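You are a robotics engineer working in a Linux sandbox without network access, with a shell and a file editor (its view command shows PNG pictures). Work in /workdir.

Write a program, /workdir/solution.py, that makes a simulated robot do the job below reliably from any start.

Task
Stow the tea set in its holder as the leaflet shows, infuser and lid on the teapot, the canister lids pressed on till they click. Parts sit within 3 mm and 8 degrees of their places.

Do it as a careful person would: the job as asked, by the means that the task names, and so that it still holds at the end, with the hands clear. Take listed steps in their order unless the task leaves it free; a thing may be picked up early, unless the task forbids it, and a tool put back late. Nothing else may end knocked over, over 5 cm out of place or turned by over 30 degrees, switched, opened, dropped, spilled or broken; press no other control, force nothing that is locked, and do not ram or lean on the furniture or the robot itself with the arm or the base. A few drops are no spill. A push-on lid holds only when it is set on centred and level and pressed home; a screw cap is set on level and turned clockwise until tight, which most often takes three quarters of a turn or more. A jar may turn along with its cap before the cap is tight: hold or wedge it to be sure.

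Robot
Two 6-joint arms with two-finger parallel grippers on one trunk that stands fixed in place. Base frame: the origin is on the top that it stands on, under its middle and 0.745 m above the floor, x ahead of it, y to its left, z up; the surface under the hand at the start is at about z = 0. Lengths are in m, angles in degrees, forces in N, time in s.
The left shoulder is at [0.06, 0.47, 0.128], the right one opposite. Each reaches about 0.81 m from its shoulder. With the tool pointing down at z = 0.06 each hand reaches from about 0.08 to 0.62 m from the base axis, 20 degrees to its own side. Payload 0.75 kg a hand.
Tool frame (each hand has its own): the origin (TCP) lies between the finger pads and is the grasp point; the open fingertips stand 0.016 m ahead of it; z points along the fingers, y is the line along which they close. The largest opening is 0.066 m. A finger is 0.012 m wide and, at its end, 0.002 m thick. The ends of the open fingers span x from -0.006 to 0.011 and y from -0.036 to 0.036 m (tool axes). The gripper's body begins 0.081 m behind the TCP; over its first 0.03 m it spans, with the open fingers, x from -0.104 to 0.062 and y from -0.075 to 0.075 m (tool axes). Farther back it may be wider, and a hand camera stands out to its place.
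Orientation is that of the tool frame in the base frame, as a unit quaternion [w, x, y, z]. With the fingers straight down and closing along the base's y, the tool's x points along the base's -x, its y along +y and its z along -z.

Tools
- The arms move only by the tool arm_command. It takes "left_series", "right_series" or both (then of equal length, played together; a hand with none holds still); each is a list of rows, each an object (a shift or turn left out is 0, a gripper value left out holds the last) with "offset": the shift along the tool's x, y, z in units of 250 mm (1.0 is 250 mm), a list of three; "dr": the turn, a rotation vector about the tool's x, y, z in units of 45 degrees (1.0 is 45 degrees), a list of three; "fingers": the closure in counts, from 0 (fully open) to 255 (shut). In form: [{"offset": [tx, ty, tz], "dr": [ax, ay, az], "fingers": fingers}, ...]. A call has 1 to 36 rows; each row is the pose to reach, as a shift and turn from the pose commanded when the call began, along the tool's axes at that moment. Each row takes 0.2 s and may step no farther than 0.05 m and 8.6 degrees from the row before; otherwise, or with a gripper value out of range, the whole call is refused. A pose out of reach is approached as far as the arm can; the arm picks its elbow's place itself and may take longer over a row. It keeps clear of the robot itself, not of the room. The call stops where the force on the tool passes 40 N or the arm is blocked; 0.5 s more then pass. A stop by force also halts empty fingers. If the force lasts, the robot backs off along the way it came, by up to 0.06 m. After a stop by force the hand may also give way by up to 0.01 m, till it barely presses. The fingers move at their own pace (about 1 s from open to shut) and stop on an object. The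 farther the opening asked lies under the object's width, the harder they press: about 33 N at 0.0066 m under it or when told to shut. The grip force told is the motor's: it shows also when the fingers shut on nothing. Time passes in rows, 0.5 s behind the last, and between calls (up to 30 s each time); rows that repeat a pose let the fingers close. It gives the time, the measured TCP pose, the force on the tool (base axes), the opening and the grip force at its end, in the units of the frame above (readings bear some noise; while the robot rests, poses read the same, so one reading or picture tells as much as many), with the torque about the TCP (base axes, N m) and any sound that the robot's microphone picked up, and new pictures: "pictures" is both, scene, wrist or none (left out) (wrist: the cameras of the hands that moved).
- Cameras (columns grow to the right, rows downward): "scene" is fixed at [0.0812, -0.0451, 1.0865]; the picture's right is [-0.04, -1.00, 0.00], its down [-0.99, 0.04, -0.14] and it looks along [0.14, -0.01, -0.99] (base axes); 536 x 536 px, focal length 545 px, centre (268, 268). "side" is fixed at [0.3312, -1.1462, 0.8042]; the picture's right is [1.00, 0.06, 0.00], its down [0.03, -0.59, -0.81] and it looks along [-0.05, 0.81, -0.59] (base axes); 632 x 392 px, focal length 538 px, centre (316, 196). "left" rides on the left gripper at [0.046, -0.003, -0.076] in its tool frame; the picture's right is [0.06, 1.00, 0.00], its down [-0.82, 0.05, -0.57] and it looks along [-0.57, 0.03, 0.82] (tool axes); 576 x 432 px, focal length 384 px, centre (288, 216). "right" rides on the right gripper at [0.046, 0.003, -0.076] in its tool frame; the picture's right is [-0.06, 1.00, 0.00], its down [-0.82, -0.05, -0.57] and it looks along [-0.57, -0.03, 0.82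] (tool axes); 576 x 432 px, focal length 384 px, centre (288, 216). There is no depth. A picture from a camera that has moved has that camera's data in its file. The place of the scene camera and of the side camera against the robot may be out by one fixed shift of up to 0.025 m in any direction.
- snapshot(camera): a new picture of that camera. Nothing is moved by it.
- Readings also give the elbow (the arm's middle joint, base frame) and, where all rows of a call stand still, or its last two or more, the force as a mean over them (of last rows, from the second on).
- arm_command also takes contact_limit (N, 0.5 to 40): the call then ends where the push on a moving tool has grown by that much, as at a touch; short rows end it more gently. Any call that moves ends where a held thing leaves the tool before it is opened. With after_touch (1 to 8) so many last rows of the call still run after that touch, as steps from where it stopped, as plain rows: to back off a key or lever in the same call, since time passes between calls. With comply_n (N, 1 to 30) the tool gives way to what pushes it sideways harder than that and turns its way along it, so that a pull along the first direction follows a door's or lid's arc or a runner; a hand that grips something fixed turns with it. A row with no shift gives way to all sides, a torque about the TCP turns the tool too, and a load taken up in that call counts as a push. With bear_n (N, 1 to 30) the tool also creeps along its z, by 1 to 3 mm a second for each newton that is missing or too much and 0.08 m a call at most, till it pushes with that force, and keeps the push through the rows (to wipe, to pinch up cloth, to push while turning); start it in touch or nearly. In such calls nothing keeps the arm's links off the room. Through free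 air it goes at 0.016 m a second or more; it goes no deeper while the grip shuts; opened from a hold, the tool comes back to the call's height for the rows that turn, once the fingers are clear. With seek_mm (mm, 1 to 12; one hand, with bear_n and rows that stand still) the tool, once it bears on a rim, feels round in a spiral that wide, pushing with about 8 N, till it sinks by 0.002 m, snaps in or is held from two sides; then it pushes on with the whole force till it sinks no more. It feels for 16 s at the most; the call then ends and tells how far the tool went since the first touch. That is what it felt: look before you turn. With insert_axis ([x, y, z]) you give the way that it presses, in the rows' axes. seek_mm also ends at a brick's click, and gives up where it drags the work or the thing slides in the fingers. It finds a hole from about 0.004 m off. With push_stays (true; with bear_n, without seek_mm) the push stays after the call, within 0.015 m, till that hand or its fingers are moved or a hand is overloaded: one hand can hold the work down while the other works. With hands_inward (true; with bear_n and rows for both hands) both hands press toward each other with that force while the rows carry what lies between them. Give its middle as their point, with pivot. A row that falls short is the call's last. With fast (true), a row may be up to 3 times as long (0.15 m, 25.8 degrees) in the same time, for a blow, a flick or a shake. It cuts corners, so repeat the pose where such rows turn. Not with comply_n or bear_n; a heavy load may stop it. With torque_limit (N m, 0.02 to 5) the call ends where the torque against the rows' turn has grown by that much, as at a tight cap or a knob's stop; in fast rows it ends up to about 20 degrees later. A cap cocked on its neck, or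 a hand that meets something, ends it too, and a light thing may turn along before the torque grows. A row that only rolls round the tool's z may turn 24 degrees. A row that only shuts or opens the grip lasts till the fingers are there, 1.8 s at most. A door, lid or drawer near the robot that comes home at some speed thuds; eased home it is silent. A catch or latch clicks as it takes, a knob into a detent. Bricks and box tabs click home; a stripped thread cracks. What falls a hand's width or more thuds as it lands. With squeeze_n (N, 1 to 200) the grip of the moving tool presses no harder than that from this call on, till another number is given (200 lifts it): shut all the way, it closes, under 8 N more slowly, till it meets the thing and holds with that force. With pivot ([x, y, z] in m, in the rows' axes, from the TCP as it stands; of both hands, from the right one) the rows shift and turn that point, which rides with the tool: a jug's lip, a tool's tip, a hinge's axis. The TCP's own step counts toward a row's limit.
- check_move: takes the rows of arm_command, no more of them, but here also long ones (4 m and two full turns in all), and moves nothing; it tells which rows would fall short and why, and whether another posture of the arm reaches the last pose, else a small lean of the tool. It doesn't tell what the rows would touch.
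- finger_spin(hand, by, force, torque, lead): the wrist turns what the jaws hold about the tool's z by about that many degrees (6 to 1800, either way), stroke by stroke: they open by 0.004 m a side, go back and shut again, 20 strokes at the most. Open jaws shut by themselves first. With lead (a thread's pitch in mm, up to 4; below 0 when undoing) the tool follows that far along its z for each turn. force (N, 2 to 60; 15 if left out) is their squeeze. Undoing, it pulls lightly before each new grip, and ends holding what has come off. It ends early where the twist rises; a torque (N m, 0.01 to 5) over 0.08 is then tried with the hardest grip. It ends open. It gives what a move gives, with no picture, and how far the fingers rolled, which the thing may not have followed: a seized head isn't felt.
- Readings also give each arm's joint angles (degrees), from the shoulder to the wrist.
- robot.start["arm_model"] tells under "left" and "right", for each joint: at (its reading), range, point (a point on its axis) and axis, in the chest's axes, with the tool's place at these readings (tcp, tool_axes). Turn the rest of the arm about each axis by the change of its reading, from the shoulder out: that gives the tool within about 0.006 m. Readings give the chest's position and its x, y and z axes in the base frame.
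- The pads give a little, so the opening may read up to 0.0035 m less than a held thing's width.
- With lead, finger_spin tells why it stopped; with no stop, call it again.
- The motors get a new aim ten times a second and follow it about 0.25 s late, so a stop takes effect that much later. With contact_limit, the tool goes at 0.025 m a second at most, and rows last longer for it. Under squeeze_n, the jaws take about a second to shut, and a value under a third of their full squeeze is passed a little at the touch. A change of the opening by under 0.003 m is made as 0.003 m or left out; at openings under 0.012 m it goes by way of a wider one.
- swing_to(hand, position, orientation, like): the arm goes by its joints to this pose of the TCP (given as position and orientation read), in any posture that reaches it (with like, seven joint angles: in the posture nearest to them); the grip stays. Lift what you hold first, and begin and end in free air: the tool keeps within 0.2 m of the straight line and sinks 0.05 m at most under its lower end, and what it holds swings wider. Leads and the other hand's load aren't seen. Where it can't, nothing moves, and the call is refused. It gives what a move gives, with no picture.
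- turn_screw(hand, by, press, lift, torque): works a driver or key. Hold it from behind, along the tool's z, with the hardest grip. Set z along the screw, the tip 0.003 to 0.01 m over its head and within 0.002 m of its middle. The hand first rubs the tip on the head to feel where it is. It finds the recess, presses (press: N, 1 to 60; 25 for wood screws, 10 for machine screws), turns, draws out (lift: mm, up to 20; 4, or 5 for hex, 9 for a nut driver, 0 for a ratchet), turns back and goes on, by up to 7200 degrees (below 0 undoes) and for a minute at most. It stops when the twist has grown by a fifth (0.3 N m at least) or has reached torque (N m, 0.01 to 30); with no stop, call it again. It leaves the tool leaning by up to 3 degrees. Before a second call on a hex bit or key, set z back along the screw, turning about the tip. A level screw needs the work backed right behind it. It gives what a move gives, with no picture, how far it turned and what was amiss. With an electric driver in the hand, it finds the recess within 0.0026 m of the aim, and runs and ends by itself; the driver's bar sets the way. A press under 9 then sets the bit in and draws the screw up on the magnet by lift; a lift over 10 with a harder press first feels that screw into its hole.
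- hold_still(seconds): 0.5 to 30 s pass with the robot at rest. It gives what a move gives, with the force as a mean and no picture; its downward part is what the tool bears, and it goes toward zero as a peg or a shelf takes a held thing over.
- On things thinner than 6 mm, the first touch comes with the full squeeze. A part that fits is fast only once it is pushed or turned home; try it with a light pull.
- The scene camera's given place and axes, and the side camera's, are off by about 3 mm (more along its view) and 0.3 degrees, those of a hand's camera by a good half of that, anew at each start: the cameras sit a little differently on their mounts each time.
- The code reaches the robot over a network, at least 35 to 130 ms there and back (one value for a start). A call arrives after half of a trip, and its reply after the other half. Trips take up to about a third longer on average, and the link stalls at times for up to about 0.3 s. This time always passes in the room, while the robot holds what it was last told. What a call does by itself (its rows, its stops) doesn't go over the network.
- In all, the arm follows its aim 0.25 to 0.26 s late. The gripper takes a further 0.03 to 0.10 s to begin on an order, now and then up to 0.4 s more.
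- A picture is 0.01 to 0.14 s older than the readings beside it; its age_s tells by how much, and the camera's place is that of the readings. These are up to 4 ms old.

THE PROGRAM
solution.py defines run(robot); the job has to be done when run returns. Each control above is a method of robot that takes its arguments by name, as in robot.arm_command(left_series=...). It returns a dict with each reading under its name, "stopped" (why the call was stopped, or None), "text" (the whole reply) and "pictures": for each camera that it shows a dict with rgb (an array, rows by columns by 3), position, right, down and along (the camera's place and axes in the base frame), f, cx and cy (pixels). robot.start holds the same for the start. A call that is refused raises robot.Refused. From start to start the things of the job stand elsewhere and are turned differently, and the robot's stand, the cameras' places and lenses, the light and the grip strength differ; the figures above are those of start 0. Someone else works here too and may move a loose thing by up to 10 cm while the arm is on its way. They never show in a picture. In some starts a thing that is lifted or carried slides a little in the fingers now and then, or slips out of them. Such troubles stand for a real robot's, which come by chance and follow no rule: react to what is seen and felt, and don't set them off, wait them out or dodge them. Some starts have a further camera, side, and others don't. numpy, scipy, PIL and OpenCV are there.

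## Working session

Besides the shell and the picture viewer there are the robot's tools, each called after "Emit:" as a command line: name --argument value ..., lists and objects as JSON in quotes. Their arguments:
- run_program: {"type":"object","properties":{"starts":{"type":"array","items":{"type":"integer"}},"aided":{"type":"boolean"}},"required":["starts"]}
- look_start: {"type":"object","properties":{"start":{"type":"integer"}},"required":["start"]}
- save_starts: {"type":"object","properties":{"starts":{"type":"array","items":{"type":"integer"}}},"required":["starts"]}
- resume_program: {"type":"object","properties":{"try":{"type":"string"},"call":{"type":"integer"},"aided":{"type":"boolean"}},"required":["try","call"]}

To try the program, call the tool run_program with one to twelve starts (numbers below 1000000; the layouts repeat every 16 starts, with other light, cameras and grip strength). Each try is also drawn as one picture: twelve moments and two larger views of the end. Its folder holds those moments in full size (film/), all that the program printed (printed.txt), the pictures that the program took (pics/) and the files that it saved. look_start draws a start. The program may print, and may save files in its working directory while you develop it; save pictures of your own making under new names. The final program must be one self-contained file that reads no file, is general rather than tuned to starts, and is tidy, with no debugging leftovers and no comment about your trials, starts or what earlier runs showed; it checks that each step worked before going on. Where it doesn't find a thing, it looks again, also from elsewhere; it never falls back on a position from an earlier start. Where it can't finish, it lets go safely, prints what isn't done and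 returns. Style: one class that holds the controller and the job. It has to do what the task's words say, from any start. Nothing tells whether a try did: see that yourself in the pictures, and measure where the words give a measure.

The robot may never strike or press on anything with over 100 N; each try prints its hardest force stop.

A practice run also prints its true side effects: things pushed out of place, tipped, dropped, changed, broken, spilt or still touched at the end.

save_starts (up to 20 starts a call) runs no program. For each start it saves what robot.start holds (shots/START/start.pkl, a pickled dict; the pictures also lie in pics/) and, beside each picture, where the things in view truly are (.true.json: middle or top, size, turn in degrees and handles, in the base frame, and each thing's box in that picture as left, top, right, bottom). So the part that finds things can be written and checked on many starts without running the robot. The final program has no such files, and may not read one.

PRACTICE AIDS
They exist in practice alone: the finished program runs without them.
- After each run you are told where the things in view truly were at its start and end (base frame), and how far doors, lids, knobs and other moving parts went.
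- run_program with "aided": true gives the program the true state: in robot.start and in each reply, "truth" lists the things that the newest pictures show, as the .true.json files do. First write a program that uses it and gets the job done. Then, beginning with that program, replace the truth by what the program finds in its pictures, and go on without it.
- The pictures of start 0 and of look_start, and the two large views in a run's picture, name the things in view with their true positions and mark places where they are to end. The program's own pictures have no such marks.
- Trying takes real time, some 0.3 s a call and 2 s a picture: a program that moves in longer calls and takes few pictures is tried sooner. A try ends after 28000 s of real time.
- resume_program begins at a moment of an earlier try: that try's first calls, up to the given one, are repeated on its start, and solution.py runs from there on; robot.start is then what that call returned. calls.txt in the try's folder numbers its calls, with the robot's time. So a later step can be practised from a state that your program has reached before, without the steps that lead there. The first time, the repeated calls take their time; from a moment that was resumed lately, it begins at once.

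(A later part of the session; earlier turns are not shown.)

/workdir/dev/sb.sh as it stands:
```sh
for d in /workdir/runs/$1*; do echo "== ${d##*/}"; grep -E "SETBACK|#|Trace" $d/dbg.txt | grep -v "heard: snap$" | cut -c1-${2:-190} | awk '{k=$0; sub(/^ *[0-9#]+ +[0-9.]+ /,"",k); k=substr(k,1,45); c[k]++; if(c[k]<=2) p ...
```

Emit:
run_program --starts '[32,33,34,35,36,37,38,39]' --aided true

```text
start 32: the program ran to its end; ended at 906 s after 589 calls; force stops 0; side effects: none; picture: runs/028_start32/film.png
truly, at the start (base frame, m): tea set holder middle [0.347, 0.02, 0.015], turned -90.0 degrees; tasting cup middle [0.003, 0.323, 0.018], turned 171.0 degrees; aroma cup middle [0.091, 0.307, 0.025], turned 47.0 degrees; tasting cup middle [0.203, 0.278, 0.018], turned 6.0 degrees; aroma cup middle [0.181, 0.074, 0.025], turned 17.0 degrees; tasting cup middle [0.226, -0.249, 0.018], turned -35.0 degrees; aroma cup middle [0.541, -0.303, 0.025], turned 108.0 degrees; tasting cup middle [0.223, -0.441, 0.018], turned -53.0 degrees; aroma cup middle [0.401, -0.303, 0.025], turned 118.0 degrees; clay teapot middle [0.445, 0.279, 0.023], turned -162.0 degrees; tea infuser middle [0.238, 0.357, 0.019], turned 108.0 degrees; teapot lid middle [0.16, 0.152, 0.013], turned -84.0 degrees; tea pitcher middle [0.365, -0.233, 0.03], turned 17.0 degrees; black tea canister middle [0.425, -0.406, 0.03], turned -47.0 degrees; gold tea canister middle [0.132, -0.187, 0.03], turned -1.0 degrees; pair of tea tongs middle [0.311, 0.314, 0.008], turned -101.0 degrees
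truly, at the end (base frame, m): tea set holder middle [0.347, 0.02, 0.015], turned -90.0 degrees; tasting cup middle [0.298, 0.13, 0.034], turned -108.0 degrees; aroma cup middle [0.358, 0.13, 0.037], turned 107.0 degrees; tasting cup middle [0.298, 0.057, 0.034], turned 36.0 degrees; aroma cup middle [0.358, 0.058, 0.037], turned 77.0 degrees; tasting cup middle [0.297, -0.018, 0.034], turned -50.0 degrees; aroma cup middle [0.358, -0.091, 0.037], turned 107.0 degrees; tasting cup middle [0.298, -0.09, 0.034], turned -23.0 degrees; aroma cup middle [0.358, -0.017, 0.037], turned 117.0 degrees; clay teapot middle [0.424, 0.065, 0.035], turned -89.0 degrees; tea infuser middle [0.423, 0.068, 0.048], turned 91.0 degrees; teapot lid middle [0.423, 0.067, 0.073], turned -54.0 degrees; tea pitcher middle [0.424, -0.031, 0.042], turned -90.0 degrees; black tea canister middle [0.423, 0.149, 0.042], turned 57.0 degrees; gold tea canister middle [0.423, -0.11, 0.042], turned -33.0 degrees; pair of tea tongs middle [0.251, 0.02, 0.032], turned -90.0 degrees
The tea set is stowed.

start 33: the program ran to its end; ended at 844 s after 554 calls; force stops 0; side effects: none; picture: runs/028_start33/film.png
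truly, at the start (base frame, m): tea set holder middle [0.368, -0.017, 0.015], turned -93.0 degrees; tasting cup middle [0.047, 0.312, 0.018], turned 102.0 degrees; aroma cup middle [0.271, 0.514, 0.025], turned -118.0 degrees; tasting cup middle [0.312, 0.314, 0.018], turned -155.0 degrees; aroma cup middle [0.433, 0.436, 0.025], turned -19.0 degrees; tasting cup middle [0.266, -0.288, 0.018], turned -2.0 degrees; aroma cup middle [0.326, -0.38, 0.025], turned -59.0 degrees; tasting cup middle [0.335, -0.483, 0.018], turned 4.0 degrees; aroma cup middle [0.242, -0.225, 0.025], turned 89.0 degrees; clay teapot middle [0.426, 0.281, 0.023], turned -7.0 degrees; tea infuser middle [0.188, 0.254, 0.019], turned 23.0 degrees; teapot lid middle [0.108, 0.074, 0.013], turned 115.0 degrees; tea pitcher middle [0.15, -0.279, 0.03], turned 34.0 degrees; black tea canister middle [0.347, -0.275, 0.03], turned 8.0 degrees; gold tea canister middle [0.044, -0.286, 0.03], turned -121.0 degrees; pair of tea tongs middle [0.155, -0.062, 0.008], turned 83.0 degrees
truly, at the end (base frame, m): tea set holder middle [0.368, -0.017, 0.015], turned -93.0 degrees; tasting cup middle [0.322, 0.023, 0.034], turned 173.0 degrees; aroma cup middle [0.385, 0.092, 0.037], turned -151.0 degrees; tasting cup middle [0.326, 0.097, 0.034], turned -158.0 degrees; aroma cup middle [0.382, 0.018, 0.037], turned -36.0 degrees; tasting cup middle [0.316, -0.05, 0.034], turned -5.0 degrees; aroma cup middle [0.373, -0.127, 0.037], turned -77.0 degrees; tasting cup middle [0.313, -0.124, 0.034], turned 46.0 degrees; aroma cup middle [0.377, -0.054, 0.037], turned 39.0 degrees; clay teapot middle [0.446, 0.023, 0.035], turned -94.0 degrees; tea infuser middle [0.447, 0.026, 0.048], turned 35.0 degrees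; teapot lid middle [0.447, 0.026, 0.073], turned 157.0 degrees; tea pitcher middle [0.441, -0.072, 0.042], turned -93.0 degrees; black tea canister middle [0.452, 0.108, 0.042], turned 49.0 degrees; gold tea canister middle [0.437, -0.15, 0.042], turned 175.0 degrees; pair of tea tongs middle [0.272, -0.012, 0.032], turned -93.0 degrees
The tea set is stowed.

start 34: the program ran to its end; ended at 950 s after 605 calls; force stops 0; side effects: none; picture: runs/028_start34/film.png
truly, at the start (base frame, m): tea set holder middle [0.356, -0.001, 0.015], turned -89.0 degrees; tasting cup middle [0.146, 0.321, 0.018], turned -18.0 degrees; aroma cup middle [0.186, -0.063, 0.025], turned 170.0 degrees; tasting cup middle [0.113, -0.069, 0.018], turned -164.0 degrees; aroma cup middle [0.246, 0.402, 0.025], turned -147.0 degrees; tasting cup middle [0.032, -0.275, 0.018], turned 145.0 degrees; aroma cup middle [-0.013, -0.087, 0.025], turned -66.0 degrees; tasting cup middle [0.527, -0.327, 0.018], turned -51.0 degrees; aroma cup middle [0.236, -0.509, 0.025], turned 15.0 degrees; clay teapot middle [0.558, 0.293, 0.023], turned -5.0 degrees; tea infuser middle [0.19, 0.519, 0.019], turned -94.0 degrees; teapot lid middle [0.456, 0.231, 0.013], turned -123.0 degrees; tea pitcher middle [0.428, -0.229, 0.03], turned -94.0 degrees; black tea canister middle [0.414, -0.34, 0.03], turned 132.0 degrees; gold tea canister middle [0.27, -0.215, 0.03], turned -160.0 degrees; pair of tea tongs middle [0.056, 0.116, 0.008], turned -27.0 degrees
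truly, at the end (base frame, m): tea set holder middle [0.356, -0.001, 0.015], turned -89.0 degrees; tasting cup middle [0.306, 0.109, 0.034], turned 14.0 degrees; aroma cup middle [0.367, 0.035, 0.037], turned -144.0 degrees; tasting cup middle [0.307, 0.034, 0.034], turned -133.0 degrees; aroma cup middle [0.366, 0.109, 0.037], turned -146.0 degrees; tasting cup middle [0.307, -0.038, 0.034], turned 100.0 degrees; aroma cup middle [0.367, -0.037, 0.037], turned 174.0 degrees; tasting cup middle [0.308, -0.112, 0.034], turned -36.0 degrees; aroma cup middle [0.368, -0.112, 0.037], turned 46.0 degrees; clay teapot middle [0.433, 0.045, 0.035], turned -90.0 degrees; tea infuser middle [0.434, 0.048, 0.048], turned 105.0 degrees; teapot lid middle [0.434, 0.048, 0.073], turned -138.0 degrees; tea pitcher middle [0.433, -0.052, 0.042], turned -88.0 degrees; black tea canister middle [0.43, 0.129, 0.042], turned -152.0 degrees; gold tea canister middle [0.434, -0.13, 0.042], turned -160.0 degrees; pair of tea tongs middle [0.259, -0.001, 0.032], turned -89.0 degrees
The tea set is stowed.

start 35: the program ran to its end; ended at 988 s after 620 calls; force stops 0; side effects: none; picture: runs/028_start35/film.png
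truly, at the start (base frame, m): tea set holder middle [0.366, 0.047, 0.015], turned -86.0 degrees; tasting cup middle [0.085, 0.162, 0.018], turned -155.0 degrees; aroma cup middle [0.178, 0.361, 0.025], turned 100.0 degrees; tasting cup middle [0.078, -0.102, 0.018], turned -114.0 degrees; aroma cup middle [0.288, 0.259, 0.025], turned 65.0 degrees; tasting cup middle [0.315, -0.304, 0.018], turned -145.0 degrees; aroma cup middle [0.254, -0.19, 0.025], turned -14.0 degrees; tasting cup middle [0.466, -0.176, 0.018], turned 116.0 degrees; aroma cup middle [0.254, -0.374, 0.025], turned 107.0 degrees; clay teapot middle [0.343, 0.337, 0.023], turned -12.0 degrees; tea infuser middle [0.448, 0.316, 0.019], turned -117.0 degrees; teapot lid middle [0.247, 0.438, 0.013], turned -124.0 degrees; tea pitcher middle [0.472, -0.27, 0.03], turned 108.0 degrees; black tea canister middle [0.242, -0.454, 0.03], turned -14.0 degrees; gold tea canister middle [0.329, -0.211, 0.03], turned -84.0 degrees; pair of tea tongs middle [-0.001, 0.216, 0.008], turned 114.0 degrees
truly, at the end (base frame, m): tea set holder middle [0.366, 0.047, 0.015], turned -86.0 degrees; tasting cup middle [0.311, 0.153, 0.034], turned -90.0 degrees; aroma cup middle [0.37, 0.158, 0.037], turned 149.0 degrees; tasting cup middle [0.316, 0.081, 0.034], turned -140.0 degrees; aroma cup middle [0.375, 0.084, 0.037], turned 99.0 degrees; tasting cup middle [0.326, -0.067, 0.034], turned -125.0 degrees; aroma cup middle [0.381, 0.012, 0.037], turned -40.0 degrees; tasting cup middle [0.32, 0.005, 0.034], turned 90.0 degrees; aroma cup middle [0.385, -0.062, 0.037], turned 96.0 degrees; clay teapot middle [0.44, 0.098, 0.035], turned -86.0 degrees; tea infuser middle [0.441, 0.102, 0.048], turned -128.0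 degrees; teapot lid middle [0.441, 0.102, 0.073], turned -150.0 degrees; tea pitcher middle [0.446, 0.002, 0.042], turned -85.0 degrees; black tea canister middle [0.433, 0.181, 0.042], turned 81.0 degrees; gold tea canister middle [0.453, -0.077, 0.042], turned -80.0 degrees; pair of tea tongs middle [0.271, 0.041, 0.032], turned -85.0 degrees
The tea set is stowed.

start 36: the program ran to its end; ended at 989 s after 630 calls; force stops 0; side effects: none; picture: runs/028_start36/film.png
truly, at the start (base frame, m): tea set holder middle [0.36, -0.038, 0.015], turned -90.0 degrees; tasting cup middle [0.148, 0.295, 0.018], turned -165.0 degrees; aroma cup middle [0.109, 0.219, 0.025], turned 19.0 degrees; tasting cup middle [0.462, 0.415, 0.018], turned -153.0 degrees; aroma cup middle [0.131, 0.09, 0.025], turned 5.0 degrees; tasting cup middle [0.117, -0.083, 0.018], turned -131.0 degrees; aroma cup middle [0.427, -0.268, 0.025], turned 28.0 degrees; tasting cup middle [0.126, -0.328, 0.018], turned 67.0 degrees; aroma cup middle [0.33, -0.521, 0.025], turned -36.0 degrees; clay teapot middle [0.321, 0.229, 0.023], turned -11.0 degrees; tea infuser middle [0.222, 0.306, 0.019], turned -176.0 degrees; teapot lid middle [0.4, 0.321, 0.013], turned -88.0 degrees; tea pitcher middle [0.226, -0.302, 0.03], turned 6.0 degrees; black tea canister middle [0.324, -0.343, 0.03], turned 116.0 degrees; gold tea canister middle [0.478, -0.36, 0.03], turned 166.0 degrees; pair of tea tongs middle [0.195, -0.029, 0.008], turned -104.0 degrees
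truly, at the end (base frame, m): tea set holder middle [0.36, -0.037, 0.015], turned -90.0 degrees; tasting cup middle [0.311, -0.001, 0.034], turned -119.0 degrees; aroma cup middle [0.371, 0.072, 0.037], turned 95.0 degrees; tasting cup middle [0.309, 0.071, 0.034], turned 178.0 degrees; aroma cup middle [0.37, 0.0, 0.037], turned -25.0 degrees; tasting cup middle [0.313, -0.074, 0.034], turned -176.0 degrees; aroma cup middle [0.372, -0.073, 0.037], turned 13.0 degrees; tasting cup middle [0.312, -0.149, 0.034], turned 8.0 degrees; aroma cup middle [0.372, -0.148, 0.037], turned -6.0 degrees; clay teapot middle [0.437, 0.007, 0.035], turned -89.0 degrees; tea infuser middle [0.436, 0.009, 0.048], turned 154.0 degrees; teapot lid middle [0.437, 0.008, 0.073], turned -117.0 degrees; tea pitcher middle [0.437, -0.088, 0.042], turned -90.0 degrees; black tea canister middle [0.435, 0.094, 0.042], turned 118.0 degrees; gold tea canister middle [0.437, -0.166, 0.042], turned -168.0 degrees; pair of tea tongs middle [0.263, -0.037, 0.032], turned -89.0 degrees
The tea set is stowed.

start 37: the program ran to its end; ended at 929 s after 608 calls; force stops 0; side effects: none; picture: runs/028_start37/film.png
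truly, at the start (base frame, m): tea set holder middle [0.377, -0.088, 0.015], turned -91.0 degrees; tasting cup middle [0.11, 0.193, 0.018], turned 13.0 degrees; aroma cup middle [0.2, -0.023, 0.025], turned -59.0 degrees; tasting cup middle [0.292, 0.153, 0.018], turned 30.0 degrees; aroma cup middle [0.421, 0.148, 0.025], turned -130.0 degrees; tasting cup middle [0.376, -0.592, 0.018], turned -136.0 degrees; aroma cup middle [0.336, -0.352, 0.025], turned -115.0 degrees; tasting cup middle [0.029, -0.279, 0.018], turned 88.0 degrees; aroma cup middle [0.273, -0.316, 0.025], turned 94.0 degrees; clay teapot middle [0.209, 0.433, 0.023], turned 44.0 degrees; tea infuser middle [0.251, 0.256, 0.019], turned 175.0 degrees; teapot lid middle [0.453, 0.26, 0.013], turned -166.0 degrees; tea pitcher middle [0.201, -0.184, 0.03], turned 82.0 degrees; black tea canister middle [0.183, -0.258, 0.03], turned 124.0 degrees; gold tea canister middle [0.537, -0.396, 0.03], turned -88.0 degrees; pair of tea tongs middle [0.143, 0.077, 0.008], turned 161.0 degrees
truly, at the end (base frame, m): tea set holder middle [0.377, -0.088, 0.015], turned -91.0 degrees; tasting cup middle [0.329, 0.024, 0.034], turned 74.0 degrees; aroma cup middle [0.388, -0.051, 0.037], turned -90.0 degrees; tasting cup middle [0.328, -0.051, 0.034], turned 44.0 degrees; aroma cup middle [0.389, 0.022, 0.037], turned -100.0 degrees; tasting cup middle [0.327, -0.198, 0.034], turned -92.0 degrees; aroma cup middle [0.386, -0.199, 0.037], turned -131.0 degrees; tasting cup middle [0.328, -0.124, 0.034], turned 27.0 degrees; aroma cup middle [0.389, -0.125, 0.037], turned 78.0 degrees; clay teapot middle [0.454, -0.044, 0.035], turned -91.0 degrees; tea infuser middle [0.453, -0.04, 0.048], turned -154.0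 degrees; teapot lid middle [0.455, -0.04, 0.073], turned -152.0 degrees; tea pitcher middle [0.453, -0.14, 0.042], turned -90.0 degrees; black tea canister middle [0.455, 0.041, 0.042], turned -45.0 degrees; gold tea canister middle [0.452, -0.218, 0.042], turned -57.0 degrees; pair of tea tongs middle [0.28, -0.086, 0.032], turned -91.0 degrees
The tea set is stowed.

start 38: the program ran to its end; ended at 943 s after 590 calls; force stops 0; side effects: none; picture: runs/028_start38/film.png
truly, at the start (base frame, m): tea set holder middle [0.353, 0.036, 0.015], turned -96.0 degrees; tasting cup middle [0.234, 0.284, 0.018], turned 124.0 degrees; aroma cup middle [0.146, 0.284, 0.025], turned -70.0 degrees; tasting cup middle [0.101, 0.183, 0.018], turned 75.0 degrees; aroma cup middle [0.272, 0.362, 0.025], turned 59.0 degrees; tasting cup middle [0.013, -0.314, 0.018], turned 141.0 degrees; aroma cup middle [0.192, -0.2, 0.025], turned 145.0 degrees; tasting cup middle [0.109, -0.22, 0.018], turned -142.0 degrees; aroma cup middle [0.124, 0.014, 0.025], turned -173.0 degrees; clay teapot middle [0.383, 0.33, 0.023], turned 28.0 degrees; tea infuser middle [0.225, 0.462, 0.019], turned -149.0 degrees; teapot lid middle [0.368, 0.431, 0.013], turned -56.0 degrees; tea pitcher middle [0.114, -0.09, 0.03], turned 79.0 degrees; black tea canister middle [0.218, -0.448, 0.03], turned 159.0 degrees; gold tea canister middle [0.265, -0.275, 0.03], turned -171.0 degrees; pair of tea tongs middle [0.179, 0.041, 0.008], turned -85.0 degrees
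truly, at the end (base frame, m): tea set holder middle [0.353, 0.036, 0.015], turned -96.0 degrees; tasting cup middle [0.317, 0.152, 0.034], turned 132.0 degrees; aroma cup middle [0.368, 0.072, 0.037], turned -31.0 degrees; tasting cup middle [0.309, 0.078, 0.034], turned 114.0 degrees; aroma cup middle [0.376, 0.145, 0.037], turned 68.0 degrees; tasting cup middle [0.293, -0.068, 0.034], turned 75.0 degrees; aroma cup middle [0.353, -0.075, 0.037], turned 92.0 degrees; tasting cup middle [0.3, 0.005, 0.034], turned 166.0 degrees; aroma cup middle [0.361, -0.003, 0.037], turned 166.0 degrees; clay teapot middle [0.433, 0.071, 0.035], turned -97.0 degrees; tea infuser middle [0.433, 0.073, 0.048], turned -111.0 degrees; teapot lid middle [0.433, 0.072, 0.073], turned -93.0 degrees; tea pitcher middle [0.424, -0.023, 0.042], turned -97.0 degrees; black tea canister middle [0.443, 0.157, 0.042], turned -147.0 degrees; gold tea canister middle [0.415, -0.102, 0.042], turned -162.0 degrees; pair of tea tongs middle [0.257, 0.047, 0.032], turned -96.0 degrees
The tea set is stowed.

start 39: the program ran to its end; ended at 1168 s after 671 calls; force stops 0; side effects: none; picture: runs/028_start39/film.png
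truly, at the start (base frame, m): tea set holder middle [0.383, 0.122, 0.015], turned -88.0 degrees; tasting cup middle [0.233, 0.439, 0.018], turned -85.0 degrees; aroma cup middle [0.194, 0.334, 0.025], turned 47.0 degrees; tasting cup middle [0.102, 0.322, 0.018], turned -45.0 degrees; aroma cup middle [0.505, 0.475, 0.025], turned 68.0 degrees; tasting cup middle [0.193, -0.297, 0.018], turned -136.0 degrees; aroma cup middle [0.404, -0.141, 0.025], turned -14.0 degrees; tasting cup middle [0.216, -0.146, 0.018], turned -98.0 degrees; aroma cup middle [0.307, -0.182, 0.025], turned -3.0 degrees; clay teapot middle [0.365, 0.371, 0.023], turned 139.0 degrees; tea infuser middle [0.154, 0.57, 0.019], turned -101.0 degrees; teapot lid middle [0.407, 0.482, 0.013], turned 180.0 degrees; tea pitcher middle [0.292, -0.105, 0.03], turned -73.0 degrees; black tea canister middle [0.094, -0.294, 0.03], turned -28.0 degrees; gold tea canister middle [0.5, -0.23, 0.03], turned -56.0 degrees; pair of tea tongs middle [0.062, 0.157, 0.008], turned 82.0 degrees
truly, at the end (base frame, m): tea set holder middle [0.383, 0.122, 0.015], turned -88.0 degrees; tasting cup middle [0.331, 0.231, 0.034], turned -99.0 degrees; aroma cup middle [0.392, 0.159, 0.037], turned 79.0 degrees; tasting cup middle [0.334, 0.158, 0.034], turned 1.0 degrees; aroma cup middle [0.391, 0.233, 0.037], turned 55.0 degrees; tasting cup middle [0.337, 0.011, 0.034], turned -150.0 degrees; aroma cup middle [0.396, 0.085, 0.037], turned 17.0 degrees; tasting cup middle [0.335, 0.083, 0.034], turned -67.0 degrees; aroma cup middle [0.398, 0.012, 0.037], turned -16.0 degrees; clay teapot middle [0.458, 0.169, 0.035], turned -88.0 degrees; tea infuser middle [0.458, 0.171, 0.048], turned 168.0 degrees;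 teapot lid middle [0.458, 0.172, 0.073], turned 136.0 degrees; tea pitcher middle [0.46, 0.072, 0.042], turned -89.0 degrees; black tea canister middle [0.456, 0.254, 0.042], turned -41.0 degrees; gold tea canister middle [0.463, -0.005, 0.042], turned -38.0 degrees; pair of tea tongs middle [0.288, 0.12, 0.032], turned -88.0 degrees
The tea set is stowed.
```

```bash
cd /workdir; bash dev/sb.sh 028; for d in runs/028*; do echo $d $(grep -c "heard: snap" $d/dbg.txt) $(grep -c ASIDE $d/dbg.txt); done; cat dev/seated.py | head -30
```

```text
== 028_start32
 195  329.6 SETBACK the black canister is not where it was
== 028_start33
== 028_start34
 543  848.6 SETBACK the tongs does not sit right
== 028_start35
 557  886.3 SETBACK the tongs does not sit right
== 028_start36
  84  155.3 SETBACK the infuser is not where it was
 570  887.3 SETBACK the tongs does not sit right
== 028_start37
 285  478.0 SETBACK the black lid does not sit right
== 028_start38
== 028_start39
   # 100 arm_command stopped in row 10 (left hand): the held thing left the tool; the commanded pose is now the measured one
 100  188.9 SETBACK the left arm was stopped: stopped in row 10 (left hand): the held thing left the tool; the commanded pose is now the measured one
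 252  519.1 SETBACK the black canister is not where it was
runs/028_start32 2 2
runs/028_start33 2 1
runs/028_start34 2 2
runs/028_start35 2 2
runs/028_start36 2 1
runs/028_start37 2 1
runs/028_start38 2 2
runs/028_start39 2 4
import sys,re,glob,numpy as np,collections
np.set_printoptions(linewidth=200,suppress=True,precision=1)
D=collections.defaultdict(list)
for pat in sys.argv[1:]:
  for f in glob.glob(f'/workdir/runs/{pat}*/dbg.txt'):
    for l in open(f):
        m=re.search(r'SEATED ([a-z ]+?) ?\d? \[(.*)\] tilt (.*)',l)
        if m: v=np.array(m[2].split(),float); D[m[1]].append([np.hypot(v[0],v[1]),v[2],float(m[3]),v[5]])
for k,v in D.items():
    v=np.array(v); print('%-16s'%k,len(v),'xy max %.1f'%v[:,0].max(),'z %.1f..%.1f mean %.1f'%(v[:,1].min(),v[:,1].max(),v[:,1].mean()),'tilt max %.1f'%v[:,2].max(),'yaw',v[:,3] if k in('teapot','pitcher','tongs') else '')
```

```bash
cd /workdir; for s in 34 35 36; do echo == $s; awk '/PLAN tongs/{p=1} p' runs/028_start$s/dbg.txt | grep -v "holder sup" | cut -c1-170 | head -42; done; echo; grep -B22 -A12 "black lid does not" runs/028_start37/dbg.txt | cut -c1-170
```

```text
== 34
 511  797.6 ===== PLAN tongs [ 54.54 116.1   -0.17] left effort 1.2 lean 0  cpu 54
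 516  809.8 thing sup 0.71 n 132 [-0.48 -1.1   1.14  0.   -0.03  0.32] tilt 0.1
 519  813.6 thing sup 0.84 n 108 [-0.2   0.44 -0.08 -0.01  0.02 -0.34] tilt 0.1
 519  813.6 steer [ 0.04  0.38 -0.79]
 522  817.8 gripped tongs w 14.0 [-0.15  0.59  0.59  0.21 -0.1  -0.15]
 524  819.6 thing sup 0.79 n 99 [ 0.04 -0.06  0.5  -0.11  0.64  0.16] tilt 0.5
 524  819.6 thing sup 0.78 n 99 [-0.09 -0.01 -0.01 -0.03  0.01  0.14] tilt 0.4
 526  824.8 thing sup 0.77 n 99 [ 0.09 -0.08  0.96 -0.03  1.08  0.08] tilt 4.0
 526  824.8 thing sup 0.76 n 99 [-0.03 -0.02 -0.01 -0.01  0.01  0.04] tilt 5.1
 528  826.2 thing sup 0.78 n 99 [ 0.16 -0.06  0.99  0.02  1.12  0.07] tilt 3.9
 528  826.2 thing sup 0.75 n 99 [-0.   -0.03 -0.   -0.01  0.01  0.05] tilt 5.0
 529  828.2 lowered to 11.0 [-0.49  1.45 10.02  0.16  0.11  0.06] F [-0.4, 0.6, 0.3] w 14.0
 529  828.2 steer [-0.54  1.4  -0.77 -0.45  1.51 -1.18]
 530  829.2 steer [-0.54  1.4  -1.07 -0.45  1.5  -1.48]
 531  830.1 steer [-0.56 -0.74 -1.22 -0.45 -0.4  -0.87]
 532  831.1 steer [ 0.88  0.36 -1.43  0.96  0.67 -0.85]
 533  832.1 steer [-1.44 -0.32 -0.98 -1.42 -0.35 -1.42]
 534  833.0 steer [-0.17  0.01 -1.11 -0.35 -0.38 -0.95]
 535  834.8 lowered to 1.0 [ 1.3  -0.84  2.14 -0.42 -0.34 -0.08] F [-0.4, -1.0, 0.1] w 14.0
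 536  836.4 laid [-1.41  0.48  2.86 -1.76  0.18 12.68] F [0.0, 1.5, 0.0] TRUE [-0.    0.68  7.  ] yaw -1 tilt 4
 537  838.1 lowered to -3.0 [ 0.39  0.99  0.28 -1.45 -3.86 -0.16] F [-0.7, 1.8, 7.0] w 14.0
 543  848.6 thing sup 0.66 n 159 [ 0.25  0.35 -0.6   0.76  2.72 -1.74] tilt 1.8
 543  848.6 SEATED tongs [ 0.25  1.58 -0.35  1.02 -1.5  -1.87] tilt 1.8 TRUE [ 0.98 -0.34  0.  ] yaw 0 tilt 0
 543  848.6 SETBACK the tongs does not sit right
 544  850.8 ===== PLAN tongs [259.58  -2.92  23.65] right effort 3.1 lean 0  cpu 56
 549  861.7 thing sup 0.95 n 136 [ 1.75 -0.11  2.96  0.25 -0.42  1.71] tilt 2.3
 552  865.2 thing sup 0.85 n 103 [-0.2   0.02  0.31 -0.1  -1.03 -0.21] tilt 3.2
 552  865.2 steer [-0.67 -0.59  3.47]
 555  869.3 gripped tongs w 14.3 [ 0.11  0.86  0.97 -0.09  0.27 -0.2 ]
 557  871.3 thing sup 0.85 n 94 [ 0.11 -0.12 -0.57 -0.47  1.47 -0.08] tilt 2.0
 557  871.3 thing sup 0.78 n 96 [-0.66 -0.05  0.03  0.01  0.04 -0.31] tilt 3.5
 559  872.6 thing sup 0.86 n 94 [ 0.3  -0.08 -0.93 -0.63  1.4   0.17] tilt 3.6
 559  872.6 thing sup 0.78 n 96 [-0.2  -0.    0.01 -0.02  0.02 -0.05] tilt 4.9
 561  874.6 thing sup 0.88 n 95 [ 0.31 -0.09 -1.13 -0.68  1.44  0.18] tilt 3.4
 561  874.6 thing sup 0.78 n 96 [-0.04 -0.03  0.   -0.02  0.01 -0.06] tilt 4.8
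 562  876.0 lowered to 11.0 [ 0.16 -0.57 12.79  0.14 -0.41  0.06] F [-0.5, 0.1, 0.5] w 14.3
 562  876.0 steer [ 0.17 -0.49  2.32  0.15 -0.65  1.26]
 563  877.0 steer [-0.18 -0.79  1.53 -0.19 -0.94  0.67]
 564  878.0 steer [-0.61 -1.    1.34 -0.75 -0.78  0.87]
 565  878.9 steer [-0.6  -0.41  1.32 -0.76 -0.21  0.66]
 566  880.7 lowered to 1.0 [ 0.84  0.08  1.58  0.37 -0.13 -0.1 ] F [-0.1, 1.7, 1.2] w 14.3
 567  882.2 laid [-1.5  -0.09  2.51 -1.81 -0.25 11.89] F [0.3, 0.1, 0.6] TRUE [0.01 1.68 5.  ] yaw 0 tilt 2
== 35
 529  832.8 ===== PLAN tongs [ -7.17 214.67  -0.09] left effort 2.5 lean 0  cpu 51
 534  847.7 thing sup 0.85 n 132 [-0.78 -1.15  1.54  0.02 -0.06  0.17] tilt 0.1
 537  851.6 thing sup 0.83 n 111 [ 0.13  0.08  0.04 -0.02  0.02 -0.13] tilt 0.1
 537  851.6 steer [-0.72 -0.92 -0.84]
 540  856.1 gripped tongs w 14.0 [-0.47  0.42  0.74 -0.2  -0.43  0.16]
 542  858.0 thing sup 0.89 n 105 [ 1.17 -0.19  0.15  0.1   1.33  0.19] tilt 1.7
 542  858.0 thing sup 0.80 n 99 [-0.15 -0.17 -0.02 -0.03  0.02  0.15] tilt 0.4
 544  866.2 thing sup 0.83 n 104 [ 1.5   0.05 -0.93 -0.04  0.45 -0.18] tilt 4.7
 544  866.2 thing sup 0.74 n 98 [-0.2  -0.12 -0.01 -0.01  0.02 -0.17] tilt 5.1
 546  867.7 thing sup 0.81 n 104 [ 1.6   0.16 -0.8  -0.09  0.45 -0.02] tilt 4.5
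 546  867.7 thing sup 0.75 n 98 [-0.04  0.01 -0.01 -0.01  0.01  0.06] tilt 4.9
 547  869.2 lowered to 11.0 [ 0.24  1.05 11.14  0.01  0.15  0.44] F [0.4, -0.7, 0.0] w 14.0
 547  869.2 steer [ 0.02  0.56  0.31  0.45  1.54 -0.03]
 548  870.3 steer [ 0.17  0.21 -0.03  0.18  0.3   0.23]
 549  872.1 lowered to 1.0 [-0.33 -0.17  1.52 -0.29 -0.09  0.14] F [0.0, -0.5, 2.7] w 14.0
 550  873.7 laid [-2.73 -0.55  2.5  -3.04 -0.69 11.79] F [-1.1, 0.8, 0.3] TRUE [-0.25 -0.29  5.  ] yaw 0 tilt 4
 551  875.5 lowered to -3.0 [-0.11  1.25  1.34 -1.44 -3.71 -0.17] F [-4.3, 7.3, 6.4] w 14.0
 557  886.3 thing sup 0.71 n 166 [ 1.83  0.51 -1.99  0.65  2.32 -1.81] tilt 1.8
 557  886.3 SEATED tongs [ 0.74  2.01 -0.91  0.74 -1.64 -1.92] tilt 1.8 TRUE [ 1.6  -2.42  0.  ] yaw 0 tilt 0
 557  886.3 SETBACK the tongs does not sit right
 558  888.5 ===== PLAN tongs [266.52  40.36  23.09] right effort 2.2 lean 0  cpu 52
 563  899.7 thing sup 0.95 n 136 [ 2.04 -0.55  3.07 -0.03 -0.29  1.64] tilt 2.1
 566  903.5 thing sup 0.83 n 101 [ 0.01 -0.56  0.32  0.01 -0.51  0.06] tilt 2.5
 566  903.5 steer [0.43 0.23 3.08]
 569  907.9 gripped tongs w 14.4 [ 0.79 -0.25 -0.48  0.18  0.28  0.1 ]
 571  909.9 thing sup 0.85 n 96 [-0.19 -0.39 -0.29 -0.13  1.14  0.13] tilt 1.8
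 571  909.9 thing sup 0.79 n 97 [-0.69 -0.37  0.04  0.01  0.04  0.04] tilt 2.9
 573  911.4 thing sup 0.87 n 98 [-0.26 -0.03 -0.17 -0.23  0.39 -0.  ] tilt 4.7
 573  911.4 thing sup 0.86 n 99 [-0.41  0.01  0.02 -0.01  0.02 -0.08] tilt 5.0
 575  913.5 thing sup 0.89 n 99 [-0.26 -0.06 -0.45 -0.42  0.34  0.02] tilt 4.6
 575  913.5 thing sup 0.87 n 99 [-0.09 -0.01  0.   -0.02  0.   -0.06] tilt 5.0
 576  915.1 lowered to 11.0 [-0.12  0.88  8.38 -0.04 -0.04  0.21] F [0.3, 1.4, 0.9] w 14.4
 576  915.1 steer [-0.23  1.1  -2.59 -0.01  0.65 -2.65]
 577  916.1 steer [-1.34  0.74 -1.15 -1.15  0.49 -0.42]
 578  917.1 steer [-0.95  0.8  -0.77 -0.78  0.53 -0.44]
 579  918.1 steer [-0.39 -1.27 -0.97 -0.56 -0.75 -0.2 ]
 580  919.1 steer [ 0.19  0.07 -0.59 -0.11  0.71 -0.44]
 581  921.0 lowered to 1.0 [-0.68  1.05 -0.77  0.02  0.16 -0.19] F [-0.4, -2.1, -0.4] w 14.4
 582  922.6 laid [-1.64 -0.49 -0.49 -2.    0.04  9.5 ] F [-1.2, -2.7, -0.2] TRUE [0.81 0.64 3.  ] yaw 1 tilt 2
 583  924.4 lowered to -3.0 [ 1.52  1.02  1.85 -1.83  2.94  0.24] F [1.3, 3.3, 4.3] w 14.4
 589  935.1 thing sup 0.71 n 143 [-1.14  0.03 -1.91 -0.1   2.67 -0.99] tilt 0.8
 589  935.1 SEATED tongs [-2.02 -0.32  0.08  0.26 -0.79 -0.6 ] tilt 0.8 TRUE [0.81 0.64 0.  ] yaw 1 tilt 0
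== 36
 541  841.8 ===== PLAN tongs [192.63 -30.86  -0.43] left effort 0.6 lean 0  cpu 58
 546  852.5 thing sup 0.91 n 132 [-1.44  0.13  1.23  0.01 -0.05  0.14] tilt 0.0
 549  856.2 thing sup 0.83 n 108 [ 0.25 -0.29  0.06  0.01 -0.01  0.01] tilt 0.0
 549  856.2 steer [-0.15  0.75  1.94]
 552  860.4 gripped tongs w 13.9 [-0.69 -0.84  0.47 -0.01  0.2   0.02]
 554  862.2 thing sup 0.82 n 99 [ 0.29  0.08  0.89  0.26  1.   -0.36] tilt 1.6
 554  862.2 thing sup 0.79 n 98 [ 0.09  0.08  0.01  0.02 -0.   -0.4 ] tilt 0.7
 556  866.0 thing sup 0.88 n 99 [ 0.62  0.01  0.66  0.15  1.08 -0.  ] tilt 3.6
 556  866.0 thing sup 0.87 n 98 [ 0.05  0.01 -0.    0.01  0.01 -0.05] tilt 4.6
 558  867.5 thing sup 0.88 n 100 [ 0.52  0.07 -0.12  0.09  0.28 -0.03] tilt 5.2
 558  867.5 thing sup 0.87 n 98 [ 0.05  0.04 -0.01 -0.    0.01 -0.05] tilt 5.5
 559  869.6 lowered to 11.0 [-1.04  2.58  8.18  0.16 -0.14  0.35] F [1.3, -3.4, 0.5] w 13.9
 559  869.6 steer [-1.18  2.2  -2.91 -0.91  2.95 -2.74]
 560  870.6 steer [-0.11 -0.51 -5.32  0.12  0.57 -3.53]
 561  871.6 steer [ 0.32  0.07 -5.14  0.11  0.03 -3.34]
 562  872.8 lowered to 1.0 [ 0.09 -0.35  4.26 -0.45 -0.71 -0.05] F [0.3, -1.3, 0.0] w 13.9
 563  874.4 laid [-1.11  0.76  3.91 -1.6   0.05 15.52] F [0.7, -1.9, 0.6] TRUE [ 1. -1.  9.] yaw 0 tilt 4
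 564  876.4 lowered to -3.0 [-0.23  0.76  1.29 -1.44 -4.35 -0.26] F [0.6, 0.0, 1.6] w 13.9
 570  887.3 thing sup 0.75 n 143 [ 1.   -0.56 -0.83  0.46  3.26 -1.71] tilt 1.6
 570  887.3 SEATED tongs [ 1.02  0.46  0.3   0.73 -1.42 -1.77] tilt 1.6 TRUE [ 1. -2.  0.] yaw 0 tilt 0
 570  887.3 SETBACK the tongs does not sit right
 571  889.5 ===== PLAN tongs [261.95 -41.06  24.3 ] right effort 2.3 lean 0  cpu 59
 576  900.4 thing sup 0.95 n 136 [ 0.45  0.72  2.31  0.09 -0.61  1.65] tilt 2.2
 579  904.2 thing sup 0.83 n 102 [-0.38  0.01  0.6  -0.22 -0.84 -0.01] tilt 2.9
 579  904.2 steer [-0.95 -0.92  1.67]
 582  908.6 gripped tongs w 13.9 [-0.65  1.82  0.4  -0.37  0.1  -0.6 ]
 584  910.6 thing sup 0.85 n 94 [ 0.77  0.09 -0.75  0.03  1.    0.29] tilt 2.3
 584  910.6 thing sup 0.79 n 94 [ 0.34  0.12 -0.02  0.01 -0.01  0.32] tilt 3.2
 586  912.1 thing sup 0.84 n 93 [ 0.52 -0.03 -0.5  -0.    0.87 -0.02] tilt 3.9
 586  912.1 thing sup 0.79 n 94 [ 0.02 -0.12 -0.    0.   -0.   -0.24] tilt 4.8
 588  913.5 thing sup 0.82 n 93 [ 0.5   0.06 -0.61 -0.11  1.    0.2 ] tilt 3.9
 588  913.5 thing sup 0.78 n 94 [-0.   -0.04 -0.    0.   -0.   -0.01] tilt 4.9
 589  915.6 lowered to 11.0 [-0.01  0.58 12.24  0.01 -0.22  0.06] F [0.2, 0.0, 0.9] w 13.9
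 589  915.6 steer [-0.02  0.65  1.48  0.    0.5   0.99]
 590  916.6 steer [0.71 0.09 1.38 0.62 0.15 0.67]
 591  918.4 lowered to 1.0 [-0.46  0.47  1.08 -0.07 -0.07  0.05] F [1.1, 0.7, 0.6] w 13.9
 592  920.0 laid [-0.94 -0.75  1.85 -1.27 -1.08 11.38] F [-0.2, -2.6, 0.7] TRUE [-1.  0.  4.] yaw 0 tilt 1
 593  921.8 lowered to -3.0 [ 0.63  0.88  2.91 -1.63  3.19 -0.14] F [0.6, 0.1, 11.5] w 13.9
 599  932.5 thing sup 0.75 n 148 [-1.42 -0.69 -2.81 -0.09  3.51  0.25] tilt 0.1
 599  932.5 SEATED tongs [-2.14 -1.27  0.15  0.    0.01  0.07] tilt 0.0 TRUE [-1.  0.  0.] yaw 1 tilt 0
 602  941.0 thing sup 0.92 n 124 [-0.2   0.05  0.18 -0.2  -0.12  0.  ] tilt 0.2
 602  941.0 SEATED tasting cup 0 [ -0.99  -1.7    0.46  -0.26  -0.1  -30.29] tilt 0.3 

 256  434.0 ===== PLAN black lid [ 153.58 -366.94   -0.13] right effort 6.0 lean 25  cpu 43
 258  438.0 thing sup 0.95 n 104 [-0.38  1.17  0.4   0.03 -0.02 -0.  ] tilt 0.0
 261  440.9 thing sup 0.97 n 98 [ 0.09  0.29 -0.15  0.   -0.01 -0.  ] tilt 0.1
 261  440.9 steer [ 1.41  0.84 -0.18]
 264  445.7 gripped black lid w 44.1 [ 1.05  0.74  1.64 -0.35  0.16 -0.08]
 266  447.4 thing sup 0.87 n 74 [-0.37 -0.08 -0.44 -0.12  0.53  0.  ] tilt 0.6
 269  457.3 thing sup 0.73 n 74 [ 0.08  0.13  0.12  0.25  0.09 -0.  ] tilt 0.6
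 269  457.3 holder sup 0.86 n 74 [ 1.12  0.37 -0.07 -0.01 -0.01  0.12]
 271  459.2 thing sup 0.69 n 74 [-0.    0.09  0.02  0.61 -0.11  0.  ] tilt 0.5
 271  459.2 holder sup 0.86 n 63 [ 1.22  0.43  0.1  -0.04  0.01  0.07]
 272  460.6 lowered to 15.0 [ 0.5   0.87 13.88 -0.21  0.43  0.11] F [1.0, 1.5, 1.4] w 44.1
 272  460.6 steer [ 0.5   0.87 -1.12]
 273  461.5 steer [-0.54  0.6  -3.5 ]
 274  462.4 steer [-0.58 -0.18 -3.62]
 275  464.2 lowered to 5.0 [-0.27 -1.22  5.98 -0.71  0.51  0.21] F [0.5, 0.8, 0.9] w 44.1
 276  465.9 lowered to -2.0 [ 0.68 -1.25  2.5  -0.57  0.5   0.06] F [-0.3, -1.4, 2.1] w 44.1
 277  467.7 pressed 4 F [0.5, -0.6, 6.0]
 278  469.4 pressed 6 F [0.3, 0.7, 6.8]
 279  471.2 pressed 8 F [-0.1, -0.8, 9.6]
 285  478.0 holder sup 0.95 n 154 [ 1.09  0.37  0.27  0.09  0.03 -0.  ]
 285  478.0 thing sup 0.66 n 105 [ 1.13  2.12  1.1   0.92 -0.38  0.  ] tilt 1.4
 285  478.0 SEATED black lid [0.42 1.91 2.68 0.16 1.36 0.31] tilt 1.4 
 285  478.0 SETBACK the black lid does not sit right
 286  479.3 ===== PLAN black lid [453.92  38.97  64.68] left effort 0.6 lean 10  cpu 45
 289  488.2 thing sup 0.79 n 107 [ 0.44 -0.46 -1.04 -0.75 -1.68 -0.  ] tilt 0.7
 292  491.1 thing sup 0.74 n 99 [ 0.12  0.16  0.07  0.03 -0.12 -0.  ] tilt 0.7
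 292  491.1 steer [ 0.26  2.38 -0.53]
 293  492.3 steer [-0.45  1.4   0.36]
 294  493.2 steer [ 0.9  -0.24  0.57]
 297  497.8 gripped black lid w 43.8 [ 2.99 -3.38  4.25  0.69  1.07  0.1 ]
 299  499.7 thing sup 0.83 n 60 [ 0.18 -0.47  2.46  2.75  0.27 -0.  ] tilt 2.9
 301  501.9 thing sup 0.86 n 60 [ 0.04 -0.    0.01 -0.16  0.2  -0.  ] tilt 0.3
 301  501.9 holder sup 0.97 n 27 [ 0.26 -0.39 -0.09  0.    0.02  0.03]
 303  503.8 thing sup 0.86 n 58 [-0.01  0.04 -0.04  0.1  -0.07 -0.  ] tilt 0.3
 303  503.8 holder sup 0.98 n 28 [ 0.48 -0.46 -0.17  0.02  0.03  0.03]
```

```bash
cd /workdir; cat dev/mv.py; python dev/mv.py 028_start34:543 028_start35:557 028_start36:570 028_start37:285; grep -h "SEATED tongs" runs/02[5-8]*/dbg.txt | cut -c1-150
```

```text
import sys
from PIL import Image,ImageDraw
fs=sys.argv[1:]; cols=min(3,len(fs)); W=Image.new('RGB',(576*cols,432*((len(fs)+cols-1)//cols)))
for i,f in enumerate(fs):
    r,n=f.split(':'); import glob
    im=Image.open(glob.glob(f'/workdir/runs/{r}/dv/{int(n):04d}.jpg')[0]); ImageDraw.Draw(im).text((4,4),f,fill=(255,255,0)); W.paste(im,((i%cols)*576,(i//cols)*432))
W.save('/workdir/v/a.png')
 967 1842.4 SEATED tongs [-0.89  1.58 -0.56  0.74 -1.   -1.03] tilt 1.2 TRUE [ 0.66 -0.31  0.  ] yaw 0 tilt 0
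 874 2242.0 SEATED tongs [ 0.73 -2.17 -6.66  8.39  0.22 -2.52] tilt 8.4 TRUE [-16.34  -6.66   6.  ] yaw -12 tilt 90
 691 1347.5 SEATED tongs [-1.46  1.35 -0.33  0.76 -0.64 -0.8 ] tilt 1.0 TRUE [0.58 0.69 0.  ] yaw 0 tilt 0
 646 1633.3 SEATED tongs [-0.44  1.84 -0.71  0.8  -0.95 -1.27] tilt 1.2 TRUE [0.65 1.1  0.  ] yaw -1 tilt 0
 559  857.5 SEATED tongs [-0.89  1.03 -0.52  1.01 -0.83 -1.3 ] tilt 1.3 TRUE [0. 0. 0.] yaw 0 tilt 0
 567  869.0 SEATED tongs [ 0.12  0.74 -0.22  1.18  0.04 -0.23] tilt 1.2 TRUE [0. 0. 0.] yaw 0 tilt 0
 524  799.4 SEATED tongs [ 1.17  0.69 -0.5   0.88 -1.08 -0.52] tilt 1.4 TRUE [-0.13 -0.03  0.  ] yaw 0 tilt 0
 526  800.7 SEATED tongs [ 1.8   0.55 -0.35  0.99 -0.09  0.68] tilt 1.0 TRUE [-0.13 -0.03  0.  ] yaw 0 tilt 0
 543  848.6 SEATED tongs [ 0.25  1.58 -0.35  1.02 -1.5  -1.87] tilt 1.8 TRUE [ 0.98 -0.34  0.  ] yaw 0 tilt 0
 574  895.3 SEATED tongs [-1.51 -0.49 -0.3   0.21 -0.21 -0.08] tilt 0.3 TRUE [-0.99  1.69  0.  ] yaw 0 tilt 0
 590  923.9 SEATED tongs [-1.09  0.06 -0.63  0.75  0.37  0.63] tilt 0.8 TRUE [-0.99  1.69  0.  ] yaw 0 tilt 0
 557  886.3 SEATED tongs [ 0.74  2.01 -0.91  0.74 -1.64 -1.92] tilt 1.8 TRUE [ 1.6  -2.42  0.  ] yaw 0 tilt 0
 589  935.1 SEATED tongs [-2.02 -0.32  0.08  0.26 -0.79 -0.6 ] tilt 0.8 TRUE [0.81 0.64 0.  ] yaw 1 tilt 0
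 617  980.0 SEATED tongs [-2.34 -0.26  0.22  0.54  0.27  0.6 ] tilt 0.6 TRUE [0.81 0.64 0.  ] yaw 1 tilt 0
 570  887.3 SEATED tongs [ 1.02  0.46  0.3   0.73 -1.42 -1.77] tilt 1.6 TRUE [ 1. -2.  0.] yaw 0 tilt 0
 599  932.5 SEATED tongs [-2.14 -1.27  0.15  0.    0.01  0.07] tilt 0.0 TRUE [-1.  0.  0.] yaw 1 tilt 0
 611  956.6 SEATED tongs [-2.07 -1.23  0.14  0.22  0.63  0.82] tilt 0.7 TRUE [-1.  0.  0.] yaw 1 tilt 0
 577  879.0 SEATED tongs [-2.27  0.33 -0.59  0.57  0.11  0.16] tilt 0.6 TRUE [-1.02  0.31  0.  ] yaw 0 tilt 0
 591  904.9 SEATED tongs [-2.07  0.03 -0.38  0.61  0.45  0.65] tilt 0.8 TRUE [-1.02  0.31  0.  ] yaw 0 tilt 0
 559  888.8 SEATED tongs [-0.35  0.04 -0.68  0.13 -0.07 -0.15] tilt 0.1 TRUE [-0.62  0.91  0.  ] yaw 0 tilt 0
 577  922.5 SEATED tongs [-0.24  0.04 -0.56  0.81  0.61  0.71] tilt 1.0 TRUE [-0.62  0.91  0.  ] yaw 0 tilt 0
 641 1119.9 SEATED tongs [-0.74  1.89 -0.82  1.06 -0.65 -0.84] tilt 1.2 TRUE [0.99 1.32 0.  ] yaw 0 tilt 0
 657 1142.0 SEATED tongs [-0.3   0.95 -0.08  0.99  0.   -0.08] tilt 1.0 TRUE [0.99 1.32 0.  ] yaw 0 tilt 0
```

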